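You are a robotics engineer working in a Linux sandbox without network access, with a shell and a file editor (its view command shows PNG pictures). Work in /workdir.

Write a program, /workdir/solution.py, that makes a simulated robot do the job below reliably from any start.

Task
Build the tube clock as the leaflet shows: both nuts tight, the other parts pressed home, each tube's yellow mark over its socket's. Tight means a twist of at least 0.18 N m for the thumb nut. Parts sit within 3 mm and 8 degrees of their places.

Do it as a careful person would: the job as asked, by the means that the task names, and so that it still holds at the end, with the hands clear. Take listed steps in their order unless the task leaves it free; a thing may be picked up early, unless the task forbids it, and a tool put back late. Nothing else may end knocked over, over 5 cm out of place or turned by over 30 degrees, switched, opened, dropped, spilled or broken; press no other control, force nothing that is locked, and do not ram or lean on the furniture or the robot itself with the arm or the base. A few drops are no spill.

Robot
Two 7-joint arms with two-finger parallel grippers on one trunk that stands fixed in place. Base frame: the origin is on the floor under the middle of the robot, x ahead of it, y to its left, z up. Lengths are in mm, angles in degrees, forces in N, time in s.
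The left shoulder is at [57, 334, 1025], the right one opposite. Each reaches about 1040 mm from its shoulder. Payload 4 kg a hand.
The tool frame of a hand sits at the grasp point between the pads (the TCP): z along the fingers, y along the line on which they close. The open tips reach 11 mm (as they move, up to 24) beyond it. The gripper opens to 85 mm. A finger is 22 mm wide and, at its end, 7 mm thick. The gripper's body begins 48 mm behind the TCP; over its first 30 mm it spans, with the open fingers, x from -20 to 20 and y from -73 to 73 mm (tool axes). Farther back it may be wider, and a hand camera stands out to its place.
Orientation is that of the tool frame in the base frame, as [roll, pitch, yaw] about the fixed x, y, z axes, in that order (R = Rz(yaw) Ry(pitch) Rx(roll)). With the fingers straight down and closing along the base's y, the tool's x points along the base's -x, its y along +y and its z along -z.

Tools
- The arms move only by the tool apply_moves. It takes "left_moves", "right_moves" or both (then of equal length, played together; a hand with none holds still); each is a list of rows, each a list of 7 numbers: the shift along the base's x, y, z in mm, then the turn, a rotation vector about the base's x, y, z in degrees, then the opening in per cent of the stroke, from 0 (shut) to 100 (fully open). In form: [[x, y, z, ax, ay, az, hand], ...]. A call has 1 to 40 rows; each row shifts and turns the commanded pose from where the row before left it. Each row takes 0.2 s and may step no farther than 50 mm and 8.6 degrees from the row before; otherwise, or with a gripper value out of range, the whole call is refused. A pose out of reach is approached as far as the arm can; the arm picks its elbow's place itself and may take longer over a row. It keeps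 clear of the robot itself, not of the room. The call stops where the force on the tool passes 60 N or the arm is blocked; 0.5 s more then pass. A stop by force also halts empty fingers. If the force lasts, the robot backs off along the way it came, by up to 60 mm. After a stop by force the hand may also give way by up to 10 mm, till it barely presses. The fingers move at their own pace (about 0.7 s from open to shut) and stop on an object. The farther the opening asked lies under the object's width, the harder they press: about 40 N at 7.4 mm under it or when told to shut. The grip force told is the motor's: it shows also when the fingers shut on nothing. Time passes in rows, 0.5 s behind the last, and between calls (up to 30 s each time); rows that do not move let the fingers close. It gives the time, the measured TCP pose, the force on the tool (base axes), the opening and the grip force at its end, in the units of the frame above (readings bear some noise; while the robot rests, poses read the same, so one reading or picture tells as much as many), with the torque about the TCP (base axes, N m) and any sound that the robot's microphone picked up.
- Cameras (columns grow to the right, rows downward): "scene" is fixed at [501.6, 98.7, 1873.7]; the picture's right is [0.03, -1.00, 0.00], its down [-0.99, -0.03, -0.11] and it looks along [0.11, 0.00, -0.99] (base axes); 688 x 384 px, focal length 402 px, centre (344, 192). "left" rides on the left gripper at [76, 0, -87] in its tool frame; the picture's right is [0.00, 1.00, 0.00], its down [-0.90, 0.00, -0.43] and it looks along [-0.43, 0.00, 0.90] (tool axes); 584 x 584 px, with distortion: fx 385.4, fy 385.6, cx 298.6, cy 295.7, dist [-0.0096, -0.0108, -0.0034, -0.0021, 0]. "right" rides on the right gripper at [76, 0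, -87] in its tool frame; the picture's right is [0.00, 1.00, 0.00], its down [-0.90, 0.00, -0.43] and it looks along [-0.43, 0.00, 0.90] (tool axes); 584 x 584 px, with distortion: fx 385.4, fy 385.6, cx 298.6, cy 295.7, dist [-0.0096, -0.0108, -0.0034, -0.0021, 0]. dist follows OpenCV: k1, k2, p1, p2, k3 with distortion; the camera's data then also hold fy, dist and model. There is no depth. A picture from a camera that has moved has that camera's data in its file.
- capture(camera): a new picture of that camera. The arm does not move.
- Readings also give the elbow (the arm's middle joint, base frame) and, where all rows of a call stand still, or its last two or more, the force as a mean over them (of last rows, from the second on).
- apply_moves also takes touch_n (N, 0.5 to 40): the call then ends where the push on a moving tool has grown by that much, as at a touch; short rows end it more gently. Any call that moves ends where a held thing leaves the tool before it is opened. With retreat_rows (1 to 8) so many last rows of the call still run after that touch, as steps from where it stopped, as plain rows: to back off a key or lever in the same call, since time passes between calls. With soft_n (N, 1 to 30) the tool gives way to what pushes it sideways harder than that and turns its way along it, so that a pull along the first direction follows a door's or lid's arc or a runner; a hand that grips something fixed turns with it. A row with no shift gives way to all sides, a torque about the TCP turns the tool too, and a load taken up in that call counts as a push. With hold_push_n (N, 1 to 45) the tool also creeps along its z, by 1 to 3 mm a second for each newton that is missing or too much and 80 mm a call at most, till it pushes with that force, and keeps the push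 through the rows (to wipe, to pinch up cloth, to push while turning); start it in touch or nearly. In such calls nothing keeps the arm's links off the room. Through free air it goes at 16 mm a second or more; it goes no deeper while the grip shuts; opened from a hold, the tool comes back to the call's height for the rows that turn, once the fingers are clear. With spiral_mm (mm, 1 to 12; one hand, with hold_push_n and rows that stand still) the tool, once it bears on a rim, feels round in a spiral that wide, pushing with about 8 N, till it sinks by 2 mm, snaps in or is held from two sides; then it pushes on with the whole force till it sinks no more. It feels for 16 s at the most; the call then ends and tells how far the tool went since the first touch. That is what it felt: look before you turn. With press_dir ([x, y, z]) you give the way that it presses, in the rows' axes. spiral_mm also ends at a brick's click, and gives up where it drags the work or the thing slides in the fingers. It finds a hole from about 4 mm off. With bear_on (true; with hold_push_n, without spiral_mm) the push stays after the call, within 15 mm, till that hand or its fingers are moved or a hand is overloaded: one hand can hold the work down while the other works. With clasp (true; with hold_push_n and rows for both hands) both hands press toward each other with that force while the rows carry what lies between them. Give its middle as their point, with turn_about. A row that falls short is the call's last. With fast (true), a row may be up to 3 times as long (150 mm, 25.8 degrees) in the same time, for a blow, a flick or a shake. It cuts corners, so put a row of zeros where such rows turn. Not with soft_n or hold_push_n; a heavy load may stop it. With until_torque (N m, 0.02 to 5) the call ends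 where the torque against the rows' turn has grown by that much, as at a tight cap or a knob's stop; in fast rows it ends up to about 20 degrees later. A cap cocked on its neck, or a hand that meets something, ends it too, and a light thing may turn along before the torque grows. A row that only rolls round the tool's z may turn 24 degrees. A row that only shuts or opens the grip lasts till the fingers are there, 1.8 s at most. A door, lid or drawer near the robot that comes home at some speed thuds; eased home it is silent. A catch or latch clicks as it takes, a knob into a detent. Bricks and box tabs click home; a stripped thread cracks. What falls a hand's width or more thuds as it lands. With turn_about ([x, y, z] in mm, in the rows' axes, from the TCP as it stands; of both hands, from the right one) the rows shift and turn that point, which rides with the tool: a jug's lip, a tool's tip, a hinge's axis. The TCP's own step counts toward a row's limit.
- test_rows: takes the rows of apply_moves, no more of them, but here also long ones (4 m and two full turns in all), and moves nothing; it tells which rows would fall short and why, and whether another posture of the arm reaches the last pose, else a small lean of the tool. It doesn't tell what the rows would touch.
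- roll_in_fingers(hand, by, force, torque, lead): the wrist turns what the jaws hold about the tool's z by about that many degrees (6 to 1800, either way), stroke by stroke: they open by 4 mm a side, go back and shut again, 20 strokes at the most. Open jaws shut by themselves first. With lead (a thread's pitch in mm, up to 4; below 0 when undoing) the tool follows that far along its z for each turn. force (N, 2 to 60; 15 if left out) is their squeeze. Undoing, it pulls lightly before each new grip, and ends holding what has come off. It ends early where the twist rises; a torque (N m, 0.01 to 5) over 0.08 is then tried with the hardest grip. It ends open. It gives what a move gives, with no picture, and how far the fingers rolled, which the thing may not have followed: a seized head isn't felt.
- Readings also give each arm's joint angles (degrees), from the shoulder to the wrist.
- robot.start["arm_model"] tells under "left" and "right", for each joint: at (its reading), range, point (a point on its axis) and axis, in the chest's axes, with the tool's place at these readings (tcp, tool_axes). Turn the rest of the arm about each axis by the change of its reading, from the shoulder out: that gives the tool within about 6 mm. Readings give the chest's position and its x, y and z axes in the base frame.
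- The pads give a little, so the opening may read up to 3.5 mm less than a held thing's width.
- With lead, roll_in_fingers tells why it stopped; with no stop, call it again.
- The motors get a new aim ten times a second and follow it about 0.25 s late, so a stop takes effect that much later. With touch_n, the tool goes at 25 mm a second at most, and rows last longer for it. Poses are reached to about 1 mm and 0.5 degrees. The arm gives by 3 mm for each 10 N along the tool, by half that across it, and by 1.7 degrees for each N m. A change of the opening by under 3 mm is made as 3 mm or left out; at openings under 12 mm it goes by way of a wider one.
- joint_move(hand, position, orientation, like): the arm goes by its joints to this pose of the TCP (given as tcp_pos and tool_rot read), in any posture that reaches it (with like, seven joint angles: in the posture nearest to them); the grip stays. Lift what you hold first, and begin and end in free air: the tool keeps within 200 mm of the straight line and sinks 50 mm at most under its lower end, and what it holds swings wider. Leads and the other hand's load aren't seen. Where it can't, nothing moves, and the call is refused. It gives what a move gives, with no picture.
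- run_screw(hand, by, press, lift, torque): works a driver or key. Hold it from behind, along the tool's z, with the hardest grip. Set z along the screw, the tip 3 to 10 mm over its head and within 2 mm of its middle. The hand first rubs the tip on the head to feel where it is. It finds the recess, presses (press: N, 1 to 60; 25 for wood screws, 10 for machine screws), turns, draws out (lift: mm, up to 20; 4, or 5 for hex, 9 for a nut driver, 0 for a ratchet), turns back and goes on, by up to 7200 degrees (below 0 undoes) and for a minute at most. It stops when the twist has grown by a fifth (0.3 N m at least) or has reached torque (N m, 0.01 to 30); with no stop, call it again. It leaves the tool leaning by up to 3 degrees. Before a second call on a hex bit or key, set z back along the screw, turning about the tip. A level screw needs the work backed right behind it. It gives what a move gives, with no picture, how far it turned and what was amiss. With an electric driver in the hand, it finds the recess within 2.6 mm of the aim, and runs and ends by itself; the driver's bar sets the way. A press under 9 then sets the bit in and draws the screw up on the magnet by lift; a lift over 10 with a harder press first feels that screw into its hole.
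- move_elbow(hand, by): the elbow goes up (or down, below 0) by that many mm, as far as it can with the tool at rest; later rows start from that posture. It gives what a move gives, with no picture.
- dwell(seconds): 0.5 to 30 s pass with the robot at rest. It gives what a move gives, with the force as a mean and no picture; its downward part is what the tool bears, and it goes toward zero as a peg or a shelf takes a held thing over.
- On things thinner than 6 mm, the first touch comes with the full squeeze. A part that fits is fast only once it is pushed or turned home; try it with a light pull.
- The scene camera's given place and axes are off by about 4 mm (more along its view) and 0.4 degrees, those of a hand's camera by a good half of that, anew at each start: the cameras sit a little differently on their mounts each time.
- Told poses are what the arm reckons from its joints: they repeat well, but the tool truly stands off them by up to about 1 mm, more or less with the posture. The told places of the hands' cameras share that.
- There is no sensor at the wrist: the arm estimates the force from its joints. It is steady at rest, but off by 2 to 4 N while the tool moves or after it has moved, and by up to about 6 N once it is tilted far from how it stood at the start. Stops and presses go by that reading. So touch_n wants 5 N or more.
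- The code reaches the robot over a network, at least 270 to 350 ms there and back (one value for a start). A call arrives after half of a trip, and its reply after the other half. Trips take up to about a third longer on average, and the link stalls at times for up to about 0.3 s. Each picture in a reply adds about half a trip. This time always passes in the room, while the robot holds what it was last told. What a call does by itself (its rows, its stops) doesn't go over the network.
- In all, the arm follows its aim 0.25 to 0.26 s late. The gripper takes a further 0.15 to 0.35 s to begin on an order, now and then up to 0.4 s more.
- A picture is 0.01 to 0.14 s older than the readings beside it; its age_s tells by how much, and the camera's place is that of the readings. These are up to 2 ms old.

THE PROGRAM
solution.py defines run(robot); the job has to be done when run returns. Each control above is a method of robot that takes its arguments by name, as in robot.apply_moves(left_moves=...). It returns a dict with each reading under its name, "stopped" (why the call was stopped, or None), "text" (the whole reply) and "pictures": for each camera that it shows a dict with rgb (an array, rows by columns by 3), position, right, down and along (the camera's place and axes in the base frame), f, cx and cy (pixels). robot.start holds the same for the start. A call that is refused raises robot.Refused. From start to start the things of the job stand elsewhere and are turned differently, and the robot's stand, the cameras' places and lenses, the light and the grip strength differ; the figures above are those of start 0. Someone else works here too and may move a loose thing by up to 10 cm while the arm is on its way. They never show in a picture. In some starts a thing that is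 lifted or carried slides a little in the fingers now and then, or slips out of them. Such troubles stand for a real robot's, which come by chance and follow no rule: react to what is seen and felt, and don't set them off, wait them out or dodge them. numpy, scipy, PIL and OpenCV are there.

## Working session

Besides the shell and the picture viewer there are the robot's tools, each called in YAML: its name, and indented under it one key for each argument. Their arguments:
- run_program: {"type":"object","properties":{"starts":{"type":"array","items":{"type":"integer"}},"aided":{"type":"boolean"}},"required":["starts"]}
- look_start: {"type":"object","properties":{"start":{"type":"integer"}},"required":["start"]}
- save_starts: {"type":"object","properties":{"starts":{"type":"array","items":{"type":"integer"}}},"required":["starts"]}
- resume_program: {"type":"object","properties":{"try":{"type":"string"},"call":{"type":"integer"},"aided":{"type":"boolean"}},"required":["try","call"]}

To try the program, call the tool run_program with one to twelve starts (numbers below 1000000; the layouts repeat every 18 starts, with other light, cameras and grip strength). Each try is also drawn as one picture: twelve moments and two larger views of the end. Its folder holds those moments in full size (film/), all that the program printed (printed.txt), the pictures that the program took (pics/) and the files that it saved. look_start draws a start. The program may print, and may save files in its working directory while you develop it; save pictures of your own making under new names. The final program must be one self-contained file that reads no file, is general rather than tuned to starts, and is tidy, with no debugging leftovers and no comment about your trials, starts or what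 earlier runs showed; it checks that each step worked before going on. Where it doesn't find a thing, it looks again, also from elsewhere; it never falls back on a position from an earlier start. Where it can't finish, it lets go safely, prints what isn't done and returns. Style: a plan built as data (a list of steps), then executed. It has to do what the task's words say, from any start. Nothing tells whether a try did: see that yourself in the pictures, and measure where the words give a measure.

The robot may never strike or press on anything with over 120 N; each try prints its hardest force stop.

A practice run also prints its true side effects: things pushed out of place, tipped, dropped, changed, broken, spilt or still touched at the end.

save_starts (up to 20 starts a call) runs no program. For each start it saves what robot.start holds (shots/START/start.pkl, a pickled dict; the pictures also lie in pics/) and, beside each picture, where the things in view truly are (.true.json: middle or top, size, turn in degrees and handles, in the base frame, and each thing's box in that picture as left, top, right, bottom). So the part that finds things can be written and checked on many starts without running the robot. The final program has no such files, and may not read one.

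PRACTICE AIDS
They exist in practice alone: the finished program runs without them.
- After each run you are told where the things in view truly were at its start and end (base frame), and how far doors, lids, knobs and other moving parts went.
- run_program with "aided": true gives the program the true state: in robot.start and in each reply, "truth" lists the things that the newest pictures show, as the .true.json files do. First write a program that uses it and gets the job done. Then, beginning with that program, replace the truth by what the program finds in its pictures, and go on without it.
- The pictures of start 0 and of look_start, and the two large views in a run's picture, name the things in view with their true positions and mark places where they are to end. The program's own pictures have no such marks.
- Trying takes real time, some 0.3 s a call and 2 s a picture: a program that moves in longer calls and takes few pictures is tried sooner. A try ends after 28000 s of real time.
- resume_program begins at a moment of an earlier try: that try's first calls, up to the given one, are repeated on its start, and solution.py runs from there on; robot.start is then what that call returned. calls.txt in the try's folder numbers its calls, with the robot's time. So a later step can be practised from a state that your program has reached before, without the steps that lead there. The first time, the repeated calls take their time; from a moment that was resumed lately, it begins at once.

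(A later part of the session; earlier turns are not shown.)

```bash
cd /workdir && sed -n 278,302p dev/src/j_job.py; cat dev/src/h_plan.py dev/src/h_steps.py
```

```text
        goal = giver.pose @ giver.grasp @ tool
        fits = np.isfinite(route.passing(inv(giver.grasp), giver.held, [hold], 0.0)[0] + taker.strain(goal))
        if not (fits and small(gap(place @ tool, goal), 25, 30) and in_free_air(self.world.room(), goal, width, 15)):
            taker.go(taker.pose @ shift(z=-60), 20)
            return giver
        taker.opening = width + GAPE
        if taker.go(goal @ shift(z=-30), 10):
            taker.pose = taker.measured
            taker.go(goal, 5, touch_n=8)
        if small(gap(taker.measured, goal), 3.5, 4):
            taker.grip(0)
        if taker.opening or not self.gripping(taker, width):
            taker.grip(width + GAPE)
            taker.go(taker.pose @ shift(z=-110), 15)
            self.check_hold(giver)
            raise Trouble(f"the hands can't pass the {part.kind}")
        taker.part, taker.held, taker.flaw, taker.grasp = part, width, route.holds.flaws[hold], inv(tool)
        giver.part = None
        giver.grip(giver.held + GAPE)
        giver.go(giver.pose @ shift(z=-55), 12)
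        self.check_hold(taker)
        self.see_grasp(taker, taker.look(), giver.look())
        giver.go(giver.pose @ shift(z=-30), 15)
        self.park(giver)
        return taker
# ---------------------------------------------------------------- room for the hand

GAPE, RELEASE, GAPE_PRICES = 16.0, 7.0, {16.0: 0.0, 10.0: 0.4, 6.0: 1.4}


def hand_boxes(width):
    """The middles and half sizes of boxes that enclose the hand at this opening; the first six are the fingers."""
    tip, y = tip_depth(width), width / 2
    one_side = np.array([[(-11, y, tip - 38), (11, y + 7, tip)], [(-6.5, y + 7, tip - 42), (6.5, y + 13.3, tip - 6.5)],
                         [(-14, y + 1, tip - 58), (14, y + 15, tip - 39)], [(-14, y + 15, tip - 58), (14, y + 34, tip - 44)],
                         [(-20, 5, -90), (20, 58 + 0.19 * width, tip - 57)]])
    rest = [[(-20, -20, -100), (20, 20, -47)], [(-38, -42, -150), (38, 42, -97)], [(36, -14, -124), (99, 14, -84)],
            [(-58, -17, -125), (-30, 17, -86)], [(0, -48, -184), (84, 48, -132)], [(-46, -46, -350), (46, 46, -150)]]
    boxes = np.vstack([np.stack([one_side, one_side * (1, -1, 1)], 1).reshape(-1, 2, 3), rest])
    return boxes.mean(1), np.abs(boxes[:, 1] - boxes[:, 0]) / 2


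def skin(middle, half, spacing):
    """Points all over a box."""
    points = lattice(*(np.linspace(-1, 1, int(np.ceil(2 * h / spacing)) + 1) for h in half))
    return middle + half * points[np.abs(points).max(1) == 1]


@functools.lru_cache(None)
def hand_points(width):
    """Points on the fingers, and on the rest of the hand."""
    boxes = list(zip(*hand_boxes(width)))
    return np.vstack([skin(*b, 4.5) for b in boxes[:4]] + [skin(*b, 7) for b in boxes[4:6]]), \
        np.vstack([skin(*b, 15 if b[0][2] > -130 else 25) for b in boxes[6:]])


def hand_hull(width):
    """The boxes that enclose the hand, as a shape."""
    return Shape([box(*zip(middle - half, middle + half), "black", False) for middle, half in zip(*hand_boxes(width))])


def hands_apart(first, first_width, seconds, second_width):
    """The least gap between a hand at one pose and a hand at each of several others."""
    (a, half_a), (b, half_b) = hand_boxes(first_width), hand_boxes(second_width)
    relative = inv(first) @ seconds
    R, p = relative[:, :3, :3], relative[:, :3, 3]
    b_in_a, a_in_b = R @ b.T + p[..., None], R.transpose(0, 2, 1) @ (a.T - p[..., None])
    wide_b, wide_a = np.abs(R) @ half_b.T, np.abs(R).transpose(0, 2, 1) @ half_a.T
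    gaps = np.full((len(seconds), len(a), len(b)), -np.inf)
    for k in range(3):
        np.maximum(gaps, np.abs(b_in_a[:, k, None] - a[:, k, None]) - wide_b[:, k, None] - half_a[:, k, None], out=gaps)
        np.maximum(gaps, np.abs(a_in_b[:, k, :, None] - b[:, k]) - wide_a[:, k, :, None] - half_b[:, k], out=gaps)
    gaps[:, 6:] -= 4
    gaps[:, :, 6:] -= 4
    return gaps.reshape(len(seconds), -1).min(1)


class Room:
    """The free space over the bench, from the heights of the known things and the likely heights of the rest."""

    def __init__(self, known, clutter, posts):
        self.maps, self.widened = {"known": known, "all": np.maximum(known, clutter), "posts": posts}, {}

    def headroom(self, poses, points, margin, which="all"):
        """For each pose, how far its points stay above all that lies within the margin of them."""
        if (margin, which) not in self.widened:
            disc = np.hypot(*np.mgrid[-15:16, -15:16]) * CELL <= margin
            self.widened[margin, which] = cv2.dilate(self.maps[which].astype(np.float32), disc.astype(np.uint8))
        onto_map = np.diag([1 / CELL, 1 / CELL, 1, 1]) @ shift(*-BENCH[:, 0]) @ poses
        points = np.c_[points, np.ones(len(points))].T.astype(np.float32)
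        row, column, z = onto_map[:, :3].transpose(1, 0, 2).astype(np.float32) @ points
        return (z - cv2.remap(self.widened[margin, which], column, row, cv2.INTER_NEAREST, borderValue=0)).min(1)

    def crowding(self, poses, shut, opened):
        """What speaks against a hand that opens and shuts at these poses: 0 with ample room, inf if it would hit."""
        (fingers, body), tips = hand_points(round(min(opened, STROKE))), hand_points(round(shut))[0]
        fingers = np.vstack([fingers, tips[tips[:, 2] > 5]])
        cost = np.zeros(len(poses))
        for which, points, margin, height, price in (
                ("known", fingers, 0, -1, np.inf), ("known", body, 3, 2, np.inf),
                ("known", fingers, 2, 0.8, 1), ("known", body, 7, 4, 3),
                ("all", fingers, 2, 0.8, 8), ("all", body, 7, 4, 5), ("all", fingers, 4.5, 0.8, 0.8),
                ("all", fingers, 9, 0.8, 0.3), ("all", body, 16, 12, 0.6),
                ("all", body, 0, -15, 3), ("posts", body, 7, 4, 10), ("posts", body, 0, 0, 30), ("posts", fingers, 0, -10, 30)):
            left = np.flatnonzero(np.isfinite(cost))
            if len(left):
                cost[left[self.headroom(poses[left], points, margin, which) < height]] += price
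        return cost


# ---------------------------------------------------------------- ways to hold a part

ROUND, STANDING = ("nut", "knob", "lamp"), (*MODULES, "nut", "knob")
SHAKY = 5.0
LEANS = (*ALL_ROUND, -22.5, -7.5, 7.5, 22.5)
FINE_LEANS = (*ALL_ROUND, *(a + b for a in (0, 180) for b in (-26, -20, -7.5, 7.5, 20, 26)))


def grips(kind):
    """Where pads can hold a kind: turns about its z, width, half length and z span of the faces, aims and bites."""
    if kind in MODULES:
        _, length, width, _ = MODULES[kind]
        return [(turns, 2 * across, along, (0, 10), [5, 8], np.arange(-2.5, 8))
                for turns, across, along in (((0, 180), width, length), ((90, 270), length, width))]
    return {"plate": [((0, 180), 48, 30, (0, 4), [2], (1.5, 4, 6, 8, 10))],
            "nut": [(ALL_ROUND, NUT_WIDTH, 0, (5, 15), [10], (0, 2, 4, 6, 7.5))],
            "knob": [(ALL_ROUND, 21, 0, (0, 15.5), [8], (-1.5, -0.7, 0.5, 2.5, 4, 5.5, 8))],
            "lamp": [(ALL_ROUND, 11.2, 0, (8, 50), [24, 32, 40], (3.5, 10))],
            "tube": [(ALL_ROUND, 20.2, 0, (8, 19), [9, 13.5, 18], (3.5, 6, 8)),
                     (ALL_ROUND, 18, 0, (19, 59), [34, 41, 48], (3.5, 6, 8, 12)),
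                     ((0, 180), 6, 5, (1, 8), [-5, -7], (3, 6)), ((90, 270), 11, 3, (1, 8), [-5, -7], (3, 6))]}[kind]


def grip_flaw(kind, tool, width, half, span):
    """What speaks against a hold whose pads close along the part's y: little of the faces held, or off centre."""
    def on_pad(xs, zs):
        faces = lattice(xs, [0], zs)
        x, _, z = put(inv(tool), faces).T
        return faces, np.minimum(11 - np.abs(x), 18.75 - np.abs(z - tip_depth(width) + 18.75))
    on_peg = kind == "tube" and span[0] < 8
    if kind == "tube" and width < 20 and on_pad((-10, 0, 10) if on_peg else [0], np.arange(8, 19.1))[1].max() > -1.9:
        return np.inf
    faces, inside = on_pad(np.arange(-half, half + 0.1), np.arange(span[0] + 0.5, span[1]))
    held = np.clip(inside / (2 if half else 5), 0, 1)
    height = span[1] - span[0]
    enough = held.sum() / (height * min(20 if kind == "plate" else 15, 2 * half) if half else min(0.75 * height, 18))
    if enough < 0.3:
        return np.inf
    return 3 * max(1 - enough, 0) + 0.12 * abs(held @ faces[:, 0] / held.sum()) + 1.5 * on_peg


class Holds:
    """The ways to hold a kind of part: the tool's poses in its frame, with the widths and what speaks against them."""

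    def __init__(self, kind):
        hull, table = Solid(SHAPES[kind].corners, "", False), []
        for turns, width, half, span, aims, bites in grips(kind):
            fingers, body = hand_points(round(width))
            behind = np.vstack([fingers[fingers[:, 2] < tip_depth(width) - 40], body])
            for lean, aim, bite in itertools.product(FINE_LEANS if kind in MODULES else LEANS, aims, bites):
                tool = shift(z=aim) @ turn("y", 180 + lean) @ shift(z=bite - tip_depth(width))
                flaw = grip_flaw(kind, tool, width, half, span)
                if np.isfinite(flaw) and hull.distance(put(tool, behind)).min() > 2:
                    table += [(turn("z", spin) @ tool, width, flaw, len(table)) for spin in turns]
        for bite, aside, roll in itertools.product((4, 6), (-5, 0, 5), (-90, 90)) if kind == "tube" else ():
            end_to_end = shift(z=35) @ turn("y", 90) @ turn("z", roll) @ shift(aside, 0, bite - tip_depth(70))
            table += [(turn("z", spin) @ end_to_end, 70, 3.0 + abs(aside) / 5, len(table)) for spin in ALL_ROUND]
        for above, side in itertools.product((1.0, 3.8), (-90, 90)) if kind == "tube" else ():
            pinch = shift(z=13.5) @ turn("y", side) @ shift(z=-above - tip_depth(20))
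            table += [(turn("z", spin) @ pinch, 20.2, SHAKY + above, len(table)) for spin in ALL_ROUND]
        self.tools, self.widths, self.flaws, self.families = map(np.array, zip(*table))


HOLDS = functools.lru_cache(None)(Holds)


def downward(yaw=0.0, lean=0.0):
    """The tool pointing down, with its camera towards the yaw and its fingers leaning that way."""
    return turn("z", yaw) @ turn("y", -lean) @ frame(np.diag([1.0, -1, -1]))


def tilt(poses):
    """How far the tool is from pointing straight down, in degrees."""
    return np.degrees(np.arccos(np.clip(-poses[..., 2, 2], -1, 1)))


def reach_cost(arm, room, poses, widths, gape, steepest):
    """What speaks against working at these poses with the fingers that much wider than the widths."""
    cost = np.where(tilt(poses) > steepest, np.inf, arm.strain(poses) + (tilt(poses) / 35) ** 2)
    for width in np.unique(widths):
        some = np.flatnonzero(np.isfinite(cost) & (widths == width))
        cost[some] += room.crowding(poses[some], width, width + gape)
    return cost


def levelled(kind, T):
    """The pose of a round part, turned a little about its axis so that one of its holds closes level."""
    if kind not in (*ROUND, "tube") or abs(T[2, 2]) > 0.995:
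        return T
    return T @ turn("z", (np.degrees(np.arctan2(T[2, 1], T[2, 0])) + 7.5) % 15 - 7.5)


def best(costs, count):
    order = np.argsort(costs)[:count]
    return order[np.isfinite(costs[order])]


def resting(kind):
    """The attitudes in which a part stays put on the mat, or rocks upright, each with its lowest point at z = 0."""
    on_side = [turn("x", 90) @ turn("z", roll) for roll in range(45, 316, 15)]
    on_end = [np.eye(4), turn("x", 180), *(turn("x", 25) @ turn("z", spin) for spin in ALL_ROUND)]
    ways = {"plate": [np.eye(4)], "nut": on_end, "knob": on_end, "lamp": on_side,
            "tube": on_side}.get(kind) or [turn("x", roll) for roll in (0, 90, 180, 270)]
    return np.array([shift(z=-put(way, SHAPES[kind].corners)[:, 2].min()) @ way for way in ways])


def laying(ways, tools, widths, least):
    """For each hold and each resting attitude, what speaks against laying the part down that way."""
    ups = ways[:, 2, :3] @ tools[:, :3, :3]
    clear = tools[:, :3, 3] @ ways[:, 2, :3].T + ways[:, 2, 3]
    for width in np.unique(widths):
        middles, halves = map(np.vstack, zip(hand_boxes(width), hand_boxes(min(width + GAPE, STROKE))))
        some = widths == width
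        clear[some] += (ups[some] @ middles.T - np.abs(ups[some]) @ halves.T).min(-1)
    slant = np.degrees(np.arccos(np.clip(-ups[..., 2], -1, 1)))
    return np.where((clear > least) & (slant < 53), (slant / 45) ** 2, np.inf)


def anyhow(arm):
    """An attitude in which to lay the held part down: one that it rests in, or else the one with the least fall."""
    ways = resting(arm.part.kind)
    costs = laying(ways, inv(arm.grasp)[None], np.array([arm.held]), -1.0)[0]
    if np.isfinite(costs).any():
        return ways[costs.argmin()]
    points = np.vstack([arm.part.shape.corners, put(inv(arm.grasp), np.vstack(hand_points(round(arm.held))))])
    ways = [downward(0, lean) @ frame(arm.grasp[:3, :3]) for lean in range(-50, 51, 10)]
    ways = [shift(z=-put(way, points)[:, 2].min()) @ way for way in ways]
    return min(ways, key=lambda way: middle(arm.part.kind, way)[2])


Pick = collections.namedtuple("Pick", "cost arm hold tool gape")


class Route:
    """The cheapest way for a part to its seat: straight there, from hand to hand, or laid down and taken anew.
    A part that is taken early has to be laid down."""

    HAND_OVER, SET_DOWN, DETOUR = 4.0, 4.5, 13.0

    def __init__(self, arms, kind, goal, room, laid=0, early=False):
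        self.arms, self.kind, self.goal, self.room, self.holds = arms, kind, goal, room, HOLDS(kind)
        self.barred = np.inf if early else 0.0
        holds, seats, self.ways = self.holds, {}, resting(kind)
        for arm in arms:
            costs = self.seating(arm, goal @ holds.tools, holds.widths)
            if kind in ROUND:
                costs = np.array(ndimage.minimum(costs, holds.families, holds.families))
            seats[arm] = costs + holds.flaws ** 2
        lying = laying(self.ways, holds.tools, holds.widths, 0.8)
        self.anew = np.full(len(self.ways), np.inf if kind == "plate" else self.DETOUR * (1 + laid))
        self.upright = {arm: (lying[:, 0] + holds.flaws + seats[arm]).min() for arm in arms}
        if kind in STANDING:
            standing = self.ways[:, 2, 2] > 0.9
            self.anew[standing] = self.SET_DOWN * (1 + laid) + min(self.upright.values()) + 20 * (1 - self.ways[standing, 2, 2])
        self.onward = {arm: holds.flaws + np.minimum(seats[arm] + self.barred, (lying + self.anew).min(1)) for arm in arms}

    def seating(self, arm, poses, widths):
        cost = reach_cost(arm, self.room, poses, widths, RELEASE, 4 if self.kind == "nut" else 48)
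        cost += arm.strain(shift(z=25) @ poses) / 4
        if self.kind == "tube":
            eyes = unit((poses[:, :3, :3] @ MOUNT[:3, 3] + poses[:, :3, 3] - self.goal[:3, 3]) @ self.goal[:3, :2])
            cost += np.clip(eyes[:, 1] + 0.55, 0, 0.7) + 3 * (widths > 19)
        return cost

    def seat_now(self, arm, tool, width):
        """The cost of seating the part from this hold, and its turn about its own z in the seat."""
        spins = np.array([turn("z", spin) for spin in (range(0, 360, 10) if self.kind in ROUND else [0])])
        costs = self.seating(arm, self.goal @ spins @ tool, np.full(len(spins), width))
        return costs.min(), spins[costs.argmin()]

    def passing(self, tool, width, some, least=1.5):
        """What speaks against passing the part from this hold to each of some holds of the table."""
        tools, widths = self.holds.tools[some], self.holds.widths[some]
        facing = -tools[:, :3, 2] @ tool[:3, 2]
        apart = np.where((facing > -0.35) & (widths < 60), 99.0, 0.0)
        for other in np.unique(widths):
            for gape in (0, GAPE):
                left = np.flatnonzero((widths == other) & (apart > least))
                if len(left):
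                    gaps = hands_apart(tool, min(width + gape, STROKE), tools[left], other + gape)
                    apart[left] = np.minimum(apart[left], gaps)
        cost = self.HAND_OVER + 0.3 * np.clip(8 - apart, 0, None) + 4 * np.clip(-facing, 0, None)
        return np.where(apart > least, cost, np.inf)

    def hand_over(self, arm, tool, width, twice=False, limit=np.inf):
        """The cost from here on if the other hand takes the part, and the hold in which it does."""
        holds, onward = self.holds, self.onward[arm.partner]
        useful = np.where(onward < min(limit - self.HAND_OVER, self.DETOUR), onward, np.inf)
        some = np.flatnonzero(holds.flaws < 0.6)[::11] if twice else best(useful, 400 if self.kind == "tube" else 1500)
        costs = self.passing(tool, width, some) + (holds.flaws[some] if twice else onward[some])
        if twice:
            some, costs = some[best(costs, 50)], costs[best(costs, 50)]
            for n, k in enumerate(some):
                costs[n] += self.hand_over(arm.partner, holds.tools[k], holds.widths[k], limit=limit - costs[n])[0]
                limit = min(limit, costs[n])
        return (costs.min(), some[costs.argmin()]) if len(some) else (np.inf, None)

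    def next_move(self, arm, tool, width, flaw):
        """What to do with a part in this hold, and the detail of it."""
        seating, spin = self.seat_now(arm, tool, width)
        lying = laying(self.ways, tool[None], np.array([width]), -1.0)[0] + self.anew
        moves = [(seating + flaw ** 2 + self.barred, "seat", spin), (lying.min(), "lay down", self.ways[lying.argmin()])]
        for twice in (False, True) if flaw < SHAKY else ():
            cost, hold = self.hand_over(arm, tool, width, twice, min(move[0] for move in moves))
            moves.append((cost, "pass", hold))
        cost, move, detail = min(moves, key=lambda move: move[0])
        return (move, detail) if np.isfinite(cost) else ("lay down", anyhow(arm))

    def pick(self, T, room, favoured=None):
        """The best way to take the part from the pose T. A favoured tool pose is kept if it can be."""
        holds, poses, found = self.holds, levelled(self.kind, T) @ self.holds.tools, (np.inf, None, None)
        extra = 6 * np.abs(poses[:, 2, 1]) * (self.kind in (*ROUND, "tube"))
        if favoured is not None:
            extra += 0.5 * np.linalg.norm(poses[:, :3, :3] - favoured[:3, :3], axis=(1, 2))
        gapes = {arm: np.array([reach_cost(arm, room, poses, holds.widths, gape, 62) + price
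                                for gape, price in GAPE_PRICES.items()]) for arm in self.arms}
        costs = {arm: gapes[arm].min(0) + extra for arm in self.arms}
        for arm in self.arms:
            k = (costs[arm] + self.onward[arm]).argmin()
            found = min(found, (costs[arm][k] + self.onward[arm][k], arm, k), key=lambda way: way[0])
        for twice, count in ((False, 90), (True, 4)):
            for arm in self.arms:
                order = best(costs[arm] + holds.flaws, len(poses))
                if self.kind in ROUND:
                    order = order[np.sort(np.unique(holds.families[order], return_index=True)[1])]
                for k in order[:count]:
                    cost = costs[arm][k] + holds.flaws[k]
                    if cost + self.HAND_OVER * (1 + twice) < found[0] and holds.flaws[k] < SHAKY:
                        cost += self.hand_over(arm, holds.tools[k], holds.widths[k], twice, found[0] - cost)[0]
                        found = min(found, (cost, arm, k), key=lambda way: way[0])
        cost, arm, k = found
        return Pick(cost, arm, k, poses[k], list(GAPE_PRICES)[gapes[arm][:, k].argmin()]) if arm else Pick(*found, None, 0)


def in_free_air(room, T, width, least):
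    """Whether a hand at this pose, and as it backs off from it, stays that far above all things."""
    points = np.vstack(hand_points(round(min(width + GAPE, STROKE))))
    return room.headroom(np.array([T, T @ shift(z=-60)]), points, 24).min() > least


def meeting(giver, kind, tools, widths, room):
    """Where the part is to be as it passes between these two holds: low down, and easy for both arms."""
    across = unit(tools[0][:3, 2] - tools[1][:3, 2])
    square = frame(axes_zy((0, -giver.side, 0), UP) @ axes_zy(across, (0.37, 0.53, 0.76)).T) @ shift(*-SHAPES[kind].centre)
    slants, places = lattice((-25, 0, 25), (-20, 0, 20), ALL_ROUND), lattice((570, 640), (-150, -50, 50), (870, 910, 960, 1020))
    turns = np.array([turn("z", a) @ turn("x", b) @ turn("y", c) @ square for a, b, c in slants])
    poses = (np.array([shift(*place) for place in places])[:, None] @ turns).reshape(-1, 4, 4)
    cost = np.add.outer(places[:, 2] / 150, np.abs(slants[:, :2]).sum(1) / 150).ravel()
    for arm, tool in zip((giver, giver.partner), tools):
        cost += arm.strain(poses @ tool, 2) + arm.strain(poses @ tool @ shift(z=-60), 2)
        cost += np.abs(arm.posture(poses @ tool)[0][:, 6] - arm.joints[6]) / 900
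    for k in best(cost, 2000):
        if all(in_free_air(room, poses[k] @ tool, width, 40) for tool, width in zip(tools, widths)):
            return poses[k]
    raise Trouble("the hands can't meet")


def vantages(arm, kind, T, tools, width, base, room):
    """Poses, best first, from which a free hand sees a part at T while the other hand works at the poses 'tools'."""
    sights = lattice((190, 225, 260, 300, 360, 430), (18, 30, 44), ALL_ROUND)
    aim = shift(*put(T, (0, 0, 15)))
    cameras = np.array([aim @ turn("z", yaw) @ turn("y", 90 + dip) @ shift(z=-far) for far, dip, yaw in sights])
    poses = (cameras[:, None] @ np.array([turn("z", roll) @ inv(MOUNT) for roll in range(0, 360, 30)])).reshape(-1, 4, 4)
    wrists = poses[:, :3, 3] - WRIST_TO_TCP * poses[:, :3, 2]
    aside = arm.side * (wrists[:, 1] - put(tools[0], (0, 0, -WRIST_TO_TCP))[1])
    cost = arm.strain(poses, 2) + np.abs(arm.posture(poses)[0][:, 6] - arm.joints[6]) / 400 + (tilt(poses) / 90) ** 2
    cost[(wrists[:, 0] < 230) | (aside < 130) | (tilt(poses) > 75)] = np.inf
    left = np.flatnonzero(np.isfinite(cost))
    if not len(left):
        return []
    apart = np.min([hands_apart(tool, width + RELEASE, poses[left], STROKE) for tool in tools], 0)
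    cost[left[(apart < 24) | (room.headroom(poses[left], np.vstack(hand_points(STROKE)), 22) < 15)]] = np.inf
    poses, cost = poses.reshape(len(sights), -1, 4, 4), cost.reshape(len(sights), -1)
    rolls, own = cost.argmin(1), unit(T[:3, 3] - (tools[0] @ MOUNT)[:3, 3])
    cost = cost.min(1) + sights[:, 0] / 200 + 1.5 * np.abs(cameras[:, :3, 2] @ own)
    cost += 6 * np.clip(0.85 - cameras[:, :3, 2] @ T[:3, 1], 0, 0.6) * (kind == "tube")
    some, screens = best(cost, 40), [(hand_hull(width), tools[0]), base]
    for k in some:
        eye = cameras[k, :3, 3]
        for shape, weight in ((SHAPES[kind], 3), (MARK, 3 * (kind == "tube"))):
            points = put(T, shape.outline(put(inv(T), eye), 2.0)[0])
            cost[k] += weight * hidden(points, eye, screens).mean()
    return [poses[k, rolls[k]] for k in some[np.argsort(cost[some])]]


def shove(route, T, room, bench):
    """A push by the shut fingers that frees a hemmed-in part: the arm, and the tool's poses at its start and end."""
    shape, runs, pushes = SHAPES[route.kind], np.arange(0, 150, 10), []
    body, centre = put(T, shape.corners), put(T, shape.centre)
    core = shape.centre + 0.7 * (shape.corners - shape.centre)
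    for yaw in range(0, 360, 5):
        way, across = turn("z", yaw)[:3, :2].T
        if route.kind in ("tube", "lamp") and abs(way @ T[:3, 2]) < 0.9:
            continue
        moves = np.array([shift(*run * way) for run in runs])
        level = bench.ground[bench.cells(centre + (runs[:, None] + 10) * way)] == bench.ground[bench.cells(centre)]
        free = np.cumprod(level & (room.headroom(shift(*12 * way) @ moves @ T, core, 0) > 0)) > 0
        rear = body[body @ way < (body @ way).min() + 4].mean(0)
        behind = (*(rear - 20 * way)[:2], body[:, 2].min() + 4)
        for arm, aside, roll, lean in itertools.product(route.arms, range(-8, 9, 4), (-90, 90), (0, 15, 30)):
            start = shift(*behind + aside * across) @ turn("y", -lean) @ downward(yaw + roll) @ shift(z=-tip_depth(0))
            costs = np.maximum.accumulate(reach_cost(arm, room, moves @ start, 0 * runs, 0, 31)) + abs(aside) / 5
            pushes += [(costs[k] + runs[k] / 50, arm, start, runs[k] * way) for k in range(3, len(runs), 2) if free[k]]
    found, tried = (np.inf, None), []
    for cost, arm, start, move in sorted(pushes, key=lambda push: push[0]):
        if cost < min(found[0] - 5, 12) and len(tried) < 14 and all(np.linalg.norm(move - other) > 15 for other in tried):
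            tried.append(move)
            cost += route.pick(shift(*move - 12 * unit(move)) @ T, room).cost
            found = min(found, (cost, arm, start, shift(*move) @ start), key=lambda push: push[0])
    if np.isinf(found[0]):
        raise Trouble(f"the {route.kind} lies where the fingers can't get at it")
    return found[1:]
# ---------------------------------------------------------------- the plan

# fit: how the part is fixed; place: where its foot ends, in the base's frame;
# entry: how far above that it meets the base if it is off centre; catch: how far above that if it is not.
Step = collections.namedtuple("Step", "name kind fit place entry catch")
PLAN = [*(Step(f"{kind} module", kind, "press", (MODULES[kind][0], REAR_Y, 32.2), 6.0, 1.8) for kind in MODULES),
        Step("room round the base", None, "make_way", None, 0.0, 0.0),
        Step("cover plate", "plate", "lay", (0.0, REAR_Y, 58.3), 16.7, 0.0),
        *(Step(f"thumb nut {n}", "nut", "screw", (x, REAR_Y, PLATE_TOP), 12.7, 6.0) for n, x in enumerate(POST_XS, 1)),
        *(Step(f"knob {n}", "knob", "press", (x, REAR_Y, 64.2), 10.7, 2.5) for n, x in enumerate(SHAFT_XS, 1)),
        *(Step(f"lamp {n}", "lamp", "press", (x, SOCKET_Y, 32.2), 8.0, 2.0) for n, x in enumerate(LAMP_XS, 1)),
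        *(Step(f"tube {n}", "tube", "press", (x, SOCKET_Y, 32.2), 8.0, 2.0) for n, x in enumerate(TUBE_XS, 1))]
```

```bash
cd /workdir && cat dev/src/i_world.py dev/src/f_arm.py dev/replay.py; cat /tmp/r74.py
```

```text
# ---------------------------------------------------------------- what is known of the bench

SEEN, CLEAR = 0.5, 0.68


class Thing:
    def __init__(self, kind, pose, sureness=1.0):
        self.kind, self.pose, self.sureness, self.clearest, self.hints = kind, pose, sureness, sureness, 0.0

    @property
    def shape(self):
        return SHAPES[self.kind]


class World:
    """Where the base, the seated parts and the loose things are."""

    def __init__(self):
        self.bench, self.base, self.clutter, self.posts = None, None, None, None
        self.loose, self.seated, self.bumps = [], {}, []
        self.rebuild()

    def assembly(self, but=None):
        """The shape of the base with the parts that sit in it, leaving out that of one step."""
        return Shape(BASE.solids + [solid.moved(shift(*step.place) @ spin, step.fit == "press")
                                    for step, spin in self.seated.items() if step != but for solid in SHAPES[step.kind].solids])

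    def rebuild(self):
        SHAPES["base"] = self.assembly()
        LOOKS["base"] = Looks(SHAPES["base"])

    def things(self, *but):
        return [(thing.shape, thing.pose) for thing in (self.base, *self.loose) if thing not in but]

    def seat(self, step):
        return self.base.pose @ shift(*step.place)

    def near_base(self, thing, margin):
        return (np.abs(put(inv(self.base.pose), middle(thing.kind, thing.pose))[:2]) - BASE_HALF < margin).all()

    def strays(self, kind):
        """The loose things of this kind that lie on the base."""
        return [thing for thing in self.loose if thing.kind == kind and self.near_base(thing, 0)]

    def on_stud(self, thing):
        places = [self.seat(step)[:3, 3] for step in PLAN if step.fit == "screw"]
        return any(np.linalg.norm((thing.pose[:3, 3] - place) / (4, 4, 14)) < 1 for place in places)

    def room(self, *but, step=None, after=()):
        """The free space, leaving out some loose things and what a step's part is to cover; now or after some steps."""
        coming = [(SHAPES[other.kind], self.seat(other)) for other in after if other.kind]
        known = self.bench.with_things(self.bench.ground, self.things(*but) + self.bumps + coming)
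        if step:
            seat = self.seat(step)
            known = np.minimum(known, np.where(self.bench.footprint([(SHAPES[step.kind], seat)], 0), seat[2, 3], np.inf))
        return Room(known, self.clutter, self.posts)

    def rest(self, kind):
        """The heights that a thing of this kind may lie on."""
        if kind in ("base", "rack", "plate"):
            return self.bench.ground + (PLATE_SUPPORT if kind == "plate" else 0)
        under = [(thing.shape, shift(z=-RACK_HOLES * (kind == "lamp" and thing.kind == "rack")) @ thing.pose)
                 for thing in (self.base, *self.loose) if thing.kind in ("base", "plate", "rack")]
        return ndimage.grey_opening(self.bench.with_things(self.bench.ground, under), 8)

    def rested(self, kind, T, views):
        """The pose drawn onto the ground, if the thing lies flat on level ground."""
        shape = SHAPES[kind]
        under = self.rest(kind)[self.bench.cells(put(T, shape.centre + 0.7 * (shape.hull - shape.centre)))]
        axis = T[:3, 2] * (1, 1, 0) if kind == "tube" else UP * np.sign(T[2, 2])
        slant = 20 if kind in ROUND else -1 if kind in MODULES and T[2, 2] < 0 else 7
        if np.ptp(under) > 1 or angle(T[:3, 2], axis) > slant or abs(put(T, shape.hull)[:, 2].min() - under[0]) > 4:
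            return T
        level = turn(np.cross(T[:3, 2], axis), angle(T[:3, 2], axis))
        flat = shift(*middle(kind, T)) @ level @ shift(*-middle(kind, T)) @ T
        flat[2, 3] += under[0] - put(flat, shape.corners)[:, 2].min()
        spin = np.outer(*[np.r_[0, 0, 0, flat[:3, 2]]] * 2)
        prior = np.linalg.inv(np.diag([9, 9, 0.1, 0.1, 0.1, 16]) + 25 * spin)
        return fit_edges(shape, flat, views, prior, (5, 4, 3, 2, 2), 1.0)[0]

    def take_stock(self, views, wanted):
        """Finds the base and so many loose things of each kind in pictures of the whole bench."""
        bench = self.bench = self.bench or Bench(views)
        near, self.loose = bench.footprint([(Shape([bench.mat]), np.eye(4))], 130) & bench.on_table, []
        for kind, count in wanted.items():
            occupied, bulky = bench.occupied(views), SHAPES[kind].radius > 50
            where = near & ndimage.binary_dilation(occupied, iterations=3)
            if not bulky:
                deep = ndimage.distance_transform_edt(ndimage.binary_closing(occupied), CELL) > 21
                where = near & (ndimage.distance_transform_edt(~deep, CELL) > 10)
            leads = bench.search(kind, views, where, self.rest(kind), count)[:count] if count else []
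            if kind == "base" and not (leads and leads[0][1] > 0.5):
                raise Trouble("the clock's base isn't in view")
            found = [Thing(kind, T, sureness) for T, sureness in leads if sureness > SEEN - 0.08]
            if kind == "base":
                self.base = found[0]
            else:
                self.loose += found
            for thing in found:
                thing.pose = self.facing(kind, thing.pose)
                explain(views, thing.shape, thing.pose)
                if kind in ("base", "plate") or kind == "knob" and thing.sureness > 0.7:
                    near &= ~bench.footprint([(thing.shape, thing.pose)], 2)
        self.clutter, self.posts = bench.clutter(views, self.things())

    def locate(self, thing, views, radius):
        """Looks for a loose thing within the radius of where it was; tells how sure the find is."""
        kind, views = thing.kind, [copy.copy(view) for view in views]
        for view in views:
            view.bins = view.bins.copy()
        for shape, T in self.things(thing):
            explain(views, shape, T)
        T = settle(kind, thing.pose, views, 2.5, 8)
        fits = [(T, merit(kind, T, views) - self.bench.oddness(kind, T, self.rest(kind)) + 0.03)]
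        where = self.bench.around(middle(kind, thing.pose), radius)
        fits += self.bench.candidates(kind, views, where, self.rest(kind), 1 if radius < 20 else 10)
        others = [middle(kind, other.pose) for other in self.loose if other.kind == kind and other is not thing]
        fits = [fit for fit in fits if all(np.linalg.norm(middle(kind, fit[0]) - p) > 14 for p in others)] or fits
        T = self.rested(kind, max(fits, key=lambda fit: fit[1])[0], views)
        if kind == "tube":
            T, _, thing.hints = spun(T, views)
        sureness = merit(kind, T, views[-1:])
        thing.clearest = max(sureness, thing.clearest * (radius < 20))
        return self.facing(kind, T), sureness

    def doubt(self, thing):
        """Notes that a thing is to be looked for; and, if it never showed clearly, that its place may mislead."""
        if thing.clearest < CLEAR:
            self.bench.misled.append((thing.kind, middle(thing.kind, thing.pose)))
        thing.sureness = 0.0

    def facing(self, kind, T):
        """The pose; for the plate, whose ends are alike, the one that is nearer to its pose in the clock."""
        return T @ turn("z", 180 * (kind == "plate" and T[:3, 0] @ self.base.pose[:3, 0] < 0))

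# ---------------------------------------------------------------- the arms

UPPER_ARM, FOREARM, WRIST_TO_TCP = 420.8, 314.3, 309.5
SWIVEL, SWIVEL_RANGE, EASY_JOINTS = np.radians(35), np.radians((-35, 70)), np.array([180, 180, 180, 180, 120, 180, 180])
ROW_MM, ROW_DEGREES, ROWS_A_CALL, SWING_LEVEL = 45.0, 8.0, 40, 1000.0


class Trouble(Exception):
    """A step didn't go as it should."""


# A search that comes up empty, or a fit that breaks down, is met like any other trouble.
SETBACKS = (Trouble, ValueError, IndexError, cv2.error)


def signed_angle(a, b, axis):
    return np.degrees(np.arctan2((np.cross(a, b) * axis).sum(-1), (a * b).sum(-1)))


def between(A, B, step=ROW_MM, winding=0):
    """Poses from A (left out) to B: the tool's z swings the short way, and its roll makes so many more turns."""
    axis = np.cross(A[:3, 2], B[:3, 2])
    axis = axis if np.linalg.norm(axis) > 1e-6 else A[:3, 0]
    swing = angle(A[:3, 2], B[:3, 2])
    roll = signed_angle((turn(axis, swing) @ A)[:3, 0], B[:3, 0], B[:3, 2]) + 360 * winding
    way = B[:3, 3] - A[:3, 3]
    n = int(np.ceil(max(1, np.linalg.norm(way) / step, np.hypot(swing, roll) / ROW_DEGREES)))
    return [frame((turn(axis, s * swing) @ A @ turn("z", s * roll))[:3, :3], A[:3, 3] + s * way)
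            for s in np.arange(1, n + 1) / n]


class Arm:
    """One arm with its gripper and camera. Its poses are in the frame that both arms share."""

    def __init__(self, robot, name):
        self.robot, self.name, self.side = robot, name, 1 if name == "left" else -1
        self.model = {key: np.array(value) for key, value in robot.start["arm_model"][name].items()}
        self.chest = np.array(robot.start["chest position"])
        self.shoulder = self.chest + self.model["point"][0] * (1, 1, 0)
        self.limits = np.clip(self.model["range"].T, -EASY_JOINTS, EASY_JOINTS).T
        self.berth = shift(420, self.side * 480, 1060) @ downward()
        self.mount, self.cast, self.opening, self.partner, self.balked = MOUNT, np.ones(3), STROKE, None, []
        self.part, self.grasp, self.held, self.flaw, self.snapped = None, None, 0.0, 0.0, False
        self.read(robot.start)
        self.pose = self.measured

    def read(self, reply):
        def value(key):
            return np.array(reply[f"{self.name}_{key}"], float)
        self.measured = frame(Rotation.from_euler("xyz", value("tool_rot"), degrees=True).as_matrix(), value("tcp_pos"))
        self.width, self.joints = float(value("width")), value("joint angles")
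        self.stopped, self.text, self.time = reply["stopped"], reply["text"], reply["t"]
        self.snapped |= any("snap" in line for line in self.text.splitlines() if line.startswith("heard"))

    def call(self, control, **arguments):
        try:
            reply = getattr(self.robot, control)(**arguments)
        except self.robot.Refused as refusal:
            raise Trouble(f"the {self.name} arm refused a move: {refusal}") from refusal
        self.read(reply)
        self.partner.read(reply)
        return reply

    def parked(self):
        return small(gap(self.pose, self.berth), 20, 20)

    def pose_at(self, joints):
        """The tool's pose at these joint angles."""
        T = shift(*self.chest)
        for point, axis, by in zip(self.model["point"], self.model["axis"], joints - self.model["at"]):
            T = T @ shift(*point) @ turn(axis, by) @ shift(*-point)
        return T @ frame(self.model["tool_axes"].T, self.model["tcp"])

    def skeleton(self, poses, straightest=False):
        """The elbow's and the wrist's places, with the elbow as it usually is or where it leaves the wrist least bent."""
        wrist = poses[..., :3, 3] - WRIST_TO_TCP * poses[..., :3, 2]
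        span = np.linalg.norm(wrist - self.shoulder, axis=-1, keepdims=True)
        ahead = (wrist - self.shoulder) / span
        foot = (UPPER_ARM ** 2 - FOREARM ** 2 + span ** 2) / (2 * span)
        up = unit(UP - ahead[..., 2:] * ahead)
        out, swivel = self.side * np.cross(up, ahead), SWIVEL
        if straightest:
            swivel = np.clip(np.arctan2(*(-(poses[..., :3, 2] * way).sum(-1, keepdims=True) for way in (out, up))), *SWIVEL_RANGE)
        radius = np.sqrt(np.maximum(UPPER_ARM ** 2 - foot ** 2, 1))
        return self.shoulder + foot * ahead + radius * (np.cos(swivel) * up + np.sin(swivel) * out), wrist

    def posture(self, poses):
        """The joint angles for these poses, and the reach (mm) that is left."""
        elbow, wrist = self.skeleton(poses)
        links = [UP, unit(elbow - self.shoulder), unit(wrist - elbow), poses[..., :3, 2]]
        hinges = [np.array([0, 1.0, 0])] + [unit(np.cross(a, b)) for a, b in zip(links, links[1:])]
        hinges.append(-poses[..., :3, 1])
        joints = []
        for k, link in enumerate(links):
            joints.append(signed_angle(hinges[k], hinges[k + 1], link) * (self.side if k else -self.side))
            if k < 3:
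                joints.append(signed_angle(link, links[k + 1], hinges[k + 1]))
        return np.stack(joints, -1), UPPER_ARM + FOREARM - np.linalg.norm(wrist - self.shoulder, axis=-1)

    def strain(self, poses, caution=1):
        """How awkward these poses are for the arm: 0 at ease, inf if out of reach."""
        (joints, spare), (elbow, wrist) = self.posture(poses), self.skeleton(poses, True)
        bend = np.degrees(np.arccos(np.clip((unit(wrist - elbow) * poses[..., :3, 2]).sum(-1), -1, 1)))
        room = np.minimum(joints - self.limits[:, 0], self.limits[:, 1] - joints)
        least = np.minimum(np.minimum(room[..., :6].min(-1), bend - 8), spare)
        strain = np.maximum(1 - least / (30 * caution), 0) + 2 * np.maximum(1 - room[..., 6] / (30 * caution), 0)
        for T in self.balked:
            strain += 4 * (np.linalg.norm((poses - T) / (0.45, 0.45, 0.45, 250), axis=(-2, -1)) < 1)
        return np.where(least < 4, np.inf, strain + 2 * np.maximum(7 - least, 0))

    def within_reach(self, T):
        """The pose, tilted if it bends the wrist too far, and drawn towards the shoulder if it lies too far out."""
        for _ in range(12):
            elbow, wrist = self.skeleton(T)
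            if angle(wrist - elbow, T[:3, 2]) < self.limits[5, 1] - 9:
                break
            T = nudged(T, np.r_[0, 0, 0, 2 * unit(np.cross(T[:3, 2], wrist - elbow))])
        way = self.shoulder - put(T, (0, 0, -WRIST_TO_TCP))
        return shift(*unit(way) * max(np.linalg.norm(way) + 7 - UPPER_ARM - FOREARM, 0)) @ T

    def wound(self, A, B, step=ROW_MM):
        """The poses from A to B, rolling the way that keeps the last joint off its stops."""
        def worst(poses):
            rolls = np.unwrap(self.posture(np.array([A, *poses]))[0][:, 6], period=360)
            return np.abs(rolls - 360 * np.round((rolls[0] - self.joints[6]) / 360))[-1]
        return min((between(A, B, step, winding) for winding in (0, -1, 1)), key=worst)

    def rows(self, poses):
        return [[*map(float, gap(A, B)), self.opening / STROKE * 100] for A, B in zip([self.pose, *poses], poses)]

    def follow(self, poses, **options):
        """Moves through the poses; tells whether the tool got to the last one."""
        for first in range(0, len(poses), ROWS_A_CALL):
            some = poses[first:first + ROWS_A_CALL]
            self.call("apply_moves", **{self.name + "_moves": self.rows(some)}, **options)
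            arrived = not self.stopped and "out of reach" not in self.text and small(gap(self.measured, some[-1]), 15, 10)
            self.pose = some[-1] if arrived else self.measured
            if not arrived:
                return False
        return True

    def go(self, goal, step=ROW_MM, **options):
        return self.follow(between(self.pose, goal, step), **options)

    def stay(self, rows=1, **options):
        self.follow([self.pose] * rows, **options)
        if options:
            self.pose = self.measured

    def grip(self, opening):
        self.opening = float(np.clip(opening, 0, STROKE))
        self.stay()

    def command(self, control, **arguments):
        reply = self.call(control, hand=self.name, **arguments)
        self.pose = self.measured
        return reply

    def swing(self, goal):
        """Goes by the joints to the goal, in the arm's usual posture; in stages if it can't be done at once."""
        def move(T, like):
            self.command("joint_move", position=T[:3, 3].tolist(), like=like.tolist(),
                         orientation=Rotation.from_matrix(T[:3, :3]).as_euler("xyz", degrees=True).tolist())
        usual = self.posture(goal)[0]
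        try:
            move(goal, usual)
        except Trouble:
            for joints in np.linspace(self.joints, usual, 9)[1:-1]:
                with contextlib.suppress(Trouble):
                    move(self.within_reach(raised(self.pose_at(joints), SWING_LEVEL)), joints)
            move(goal, usual)

    def picture(self):
        return self.robot.capture(camera=self.name)["pictures"][self.name]

    def calibrate(self, pictures):
        """Finds the camera's seat on the hand and its colour cast from pictures of the bench."""
        self.mount = find_mount(pictures, self.width)
        slacks = (0.7, 0.17, 0.2), (0.5, 0.1, 0.12), (0.35, 0.08, 0.1)
        self.cast = np.median([colour_gain(self.view(picture).bench, np.ones(3), slacks) for picture in pictures], 0)

    def view(self, picture):
        view = View(picture)
        view.tool = view.told @ inv(MOUNT)
        view.T = view.tool @ self.mount
        view.free = ~view.covered(hand_shape(self.width), view.tool)
        floor = view.on_level(lattice(*[np.arange(4, n, 8) for n in view.size[::-1]])[:, ::-1], MAT_Z)
        bench = view.free[4::8, 4::8].ravel() & (np.abs(floor[:, :2] - (750, 0)) < (280, 650)).all(1)
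        view.bench = view.smooth[4::8, 4::8].reshape(-1, 3)[bench]
        view.colours = colour_bins(view.smooth * colour_gain(view.bench, self.cast))
        view.colours[[0, -1]] = view.colours[:, [0, -1]] = -1
        view.bins = np.where(view.free, view.colours, -1)
        return view

    def look(self):
        view = self.view(self.picture())
        self.pose = view.tool
        return view
exec(open('/workdir/dev/lib.py').read())
sys.path.insert(0,'/workdir/dev'); from caps import caps
def picture(p):
    d=json.load(open(p[:-3]+'json')); d['rgb']=cv2.imread(p)[:,:,::-1].copy(); return d
class Rep:
    def __init__(s,R,seated=0):
        s.R=R; L,_,_=caps(R); s.P={n:p for n,t,p in L}; f='/tmp/rep_%s.pk'%R
        start=pickle.load(open('/workdir/runs/031_start62/start.pkl','rb')); job=s.job=Job(Stub(start)); s.arms={a.name:a for a in job.arms}; w=s.w=job.world
        if not os.path.exists(f):
            views=[]
            for a in job.arms[::-1]:
                ps=[picture(p) for n,t,p in L[:16] if a.name in p]; a.width=85.1; a.calibrate(ps); views+=[a.view(p) for p in ps]
            w.take_stock(views,COUNTS)
            pickle.dump(([(a.mount,a.cast) for a in job.arms],w.bench.__dict__|{'mat':w.bench.mat.points},w.base.pose,(w.clutter,w.posts),[(t.kind,t.pose,t.sureness) for t in w.loose]),open(f,'wb'))
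        cal,d,base,cl,loose=pickle.load(open(f,'rb'))
        for a,(m,c) in zip(job.arms,cal): a.mount,a.cast=m,c
        w.bench=Bench.__new__(Bench); w.bench.__dict__.update(d); w.bench.mat=Solid(d['mat'],'mat')
        w.base,(w.clutter,w.posts),w.loose=Thing('base',base),cl,[Thing(*t) for t in loose]
        for step in PLAN[:seated]:
            if step.kind: w.seated[step]=np.eye(4); job.fast.add(step)
        w.rebuild()
    def keep(s,*near):
        s.w.loose=[t for t in s.w.loose if t.kind=='rack' or any(np.linalg.norm(middle(t.kind,t.pose)[:2]-p)<25 for p in near)]
    def thing(s,p): return min(s.w.loose,key=lambda t:np.linalg.norm(middle(t.kind,t.pose)[:2]-p))
    def view(s,n,width=85.1):
        p=s.P[n]; a=s.arms['left' if 'left' in p else 'right']; a.width=width; return a.view(picture(p))
def tell(route,pick):
    if not pick.arm: return 'inf'
    h=route.holds; return '%.1f %s tilt %.0f w %.1f gape %.0f flaw %.1f tool %s in part %s'%(pick.cost,pick.arm.name,tilt(pick.tool),h.widths[pick.hold],pick.gape,h.flaws[pick.hold],pick.tool[:3,3].round(1),put(h.tools[pick.hold],(0,0,tip_depth(h.widths[pick.hold]))).round(1))
def where(t): return '%s %s tilt %.0f axis %.0f mark %s s %.2f'%(t.kind,middle(t.kind,t.pose).round(1),angle(t.pose[:3,2],UP),np.degrees(np.arctan2(t.pose[1,2],t.pose[0,2])),(-t.pose[:3,1]).round(2),t.sureness)
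exec(open('/workdir/dev/replay.py').read())
r=Rep('032_start74',15); r.keep((732,440),(747,296)); t=r.thing((732,440)); w=r.w; route=r.job.route(PLAN[15]); print(where(t)); pick=route.pick(t.pose,w.room(t)); print(tell(route,pick))
for group,rad in (([549,551],8),([561,563],135),([565,567],8),([578,580],135),([582,584,586,588,590,592],8)):
    vs=[]
    for n in group:
        vs.append(r.view(n,85 if rad>8 else 60))
        if rad>8 and len(vs)<2: continue
        t.pose,t.sureness=w.locate(t,vs[-3:],rad); pick=route.pick(t.pose,w.room(t),pick.tool if rad==8 else None); print(n,where(t),'\n     ',tell(route,pick))
```

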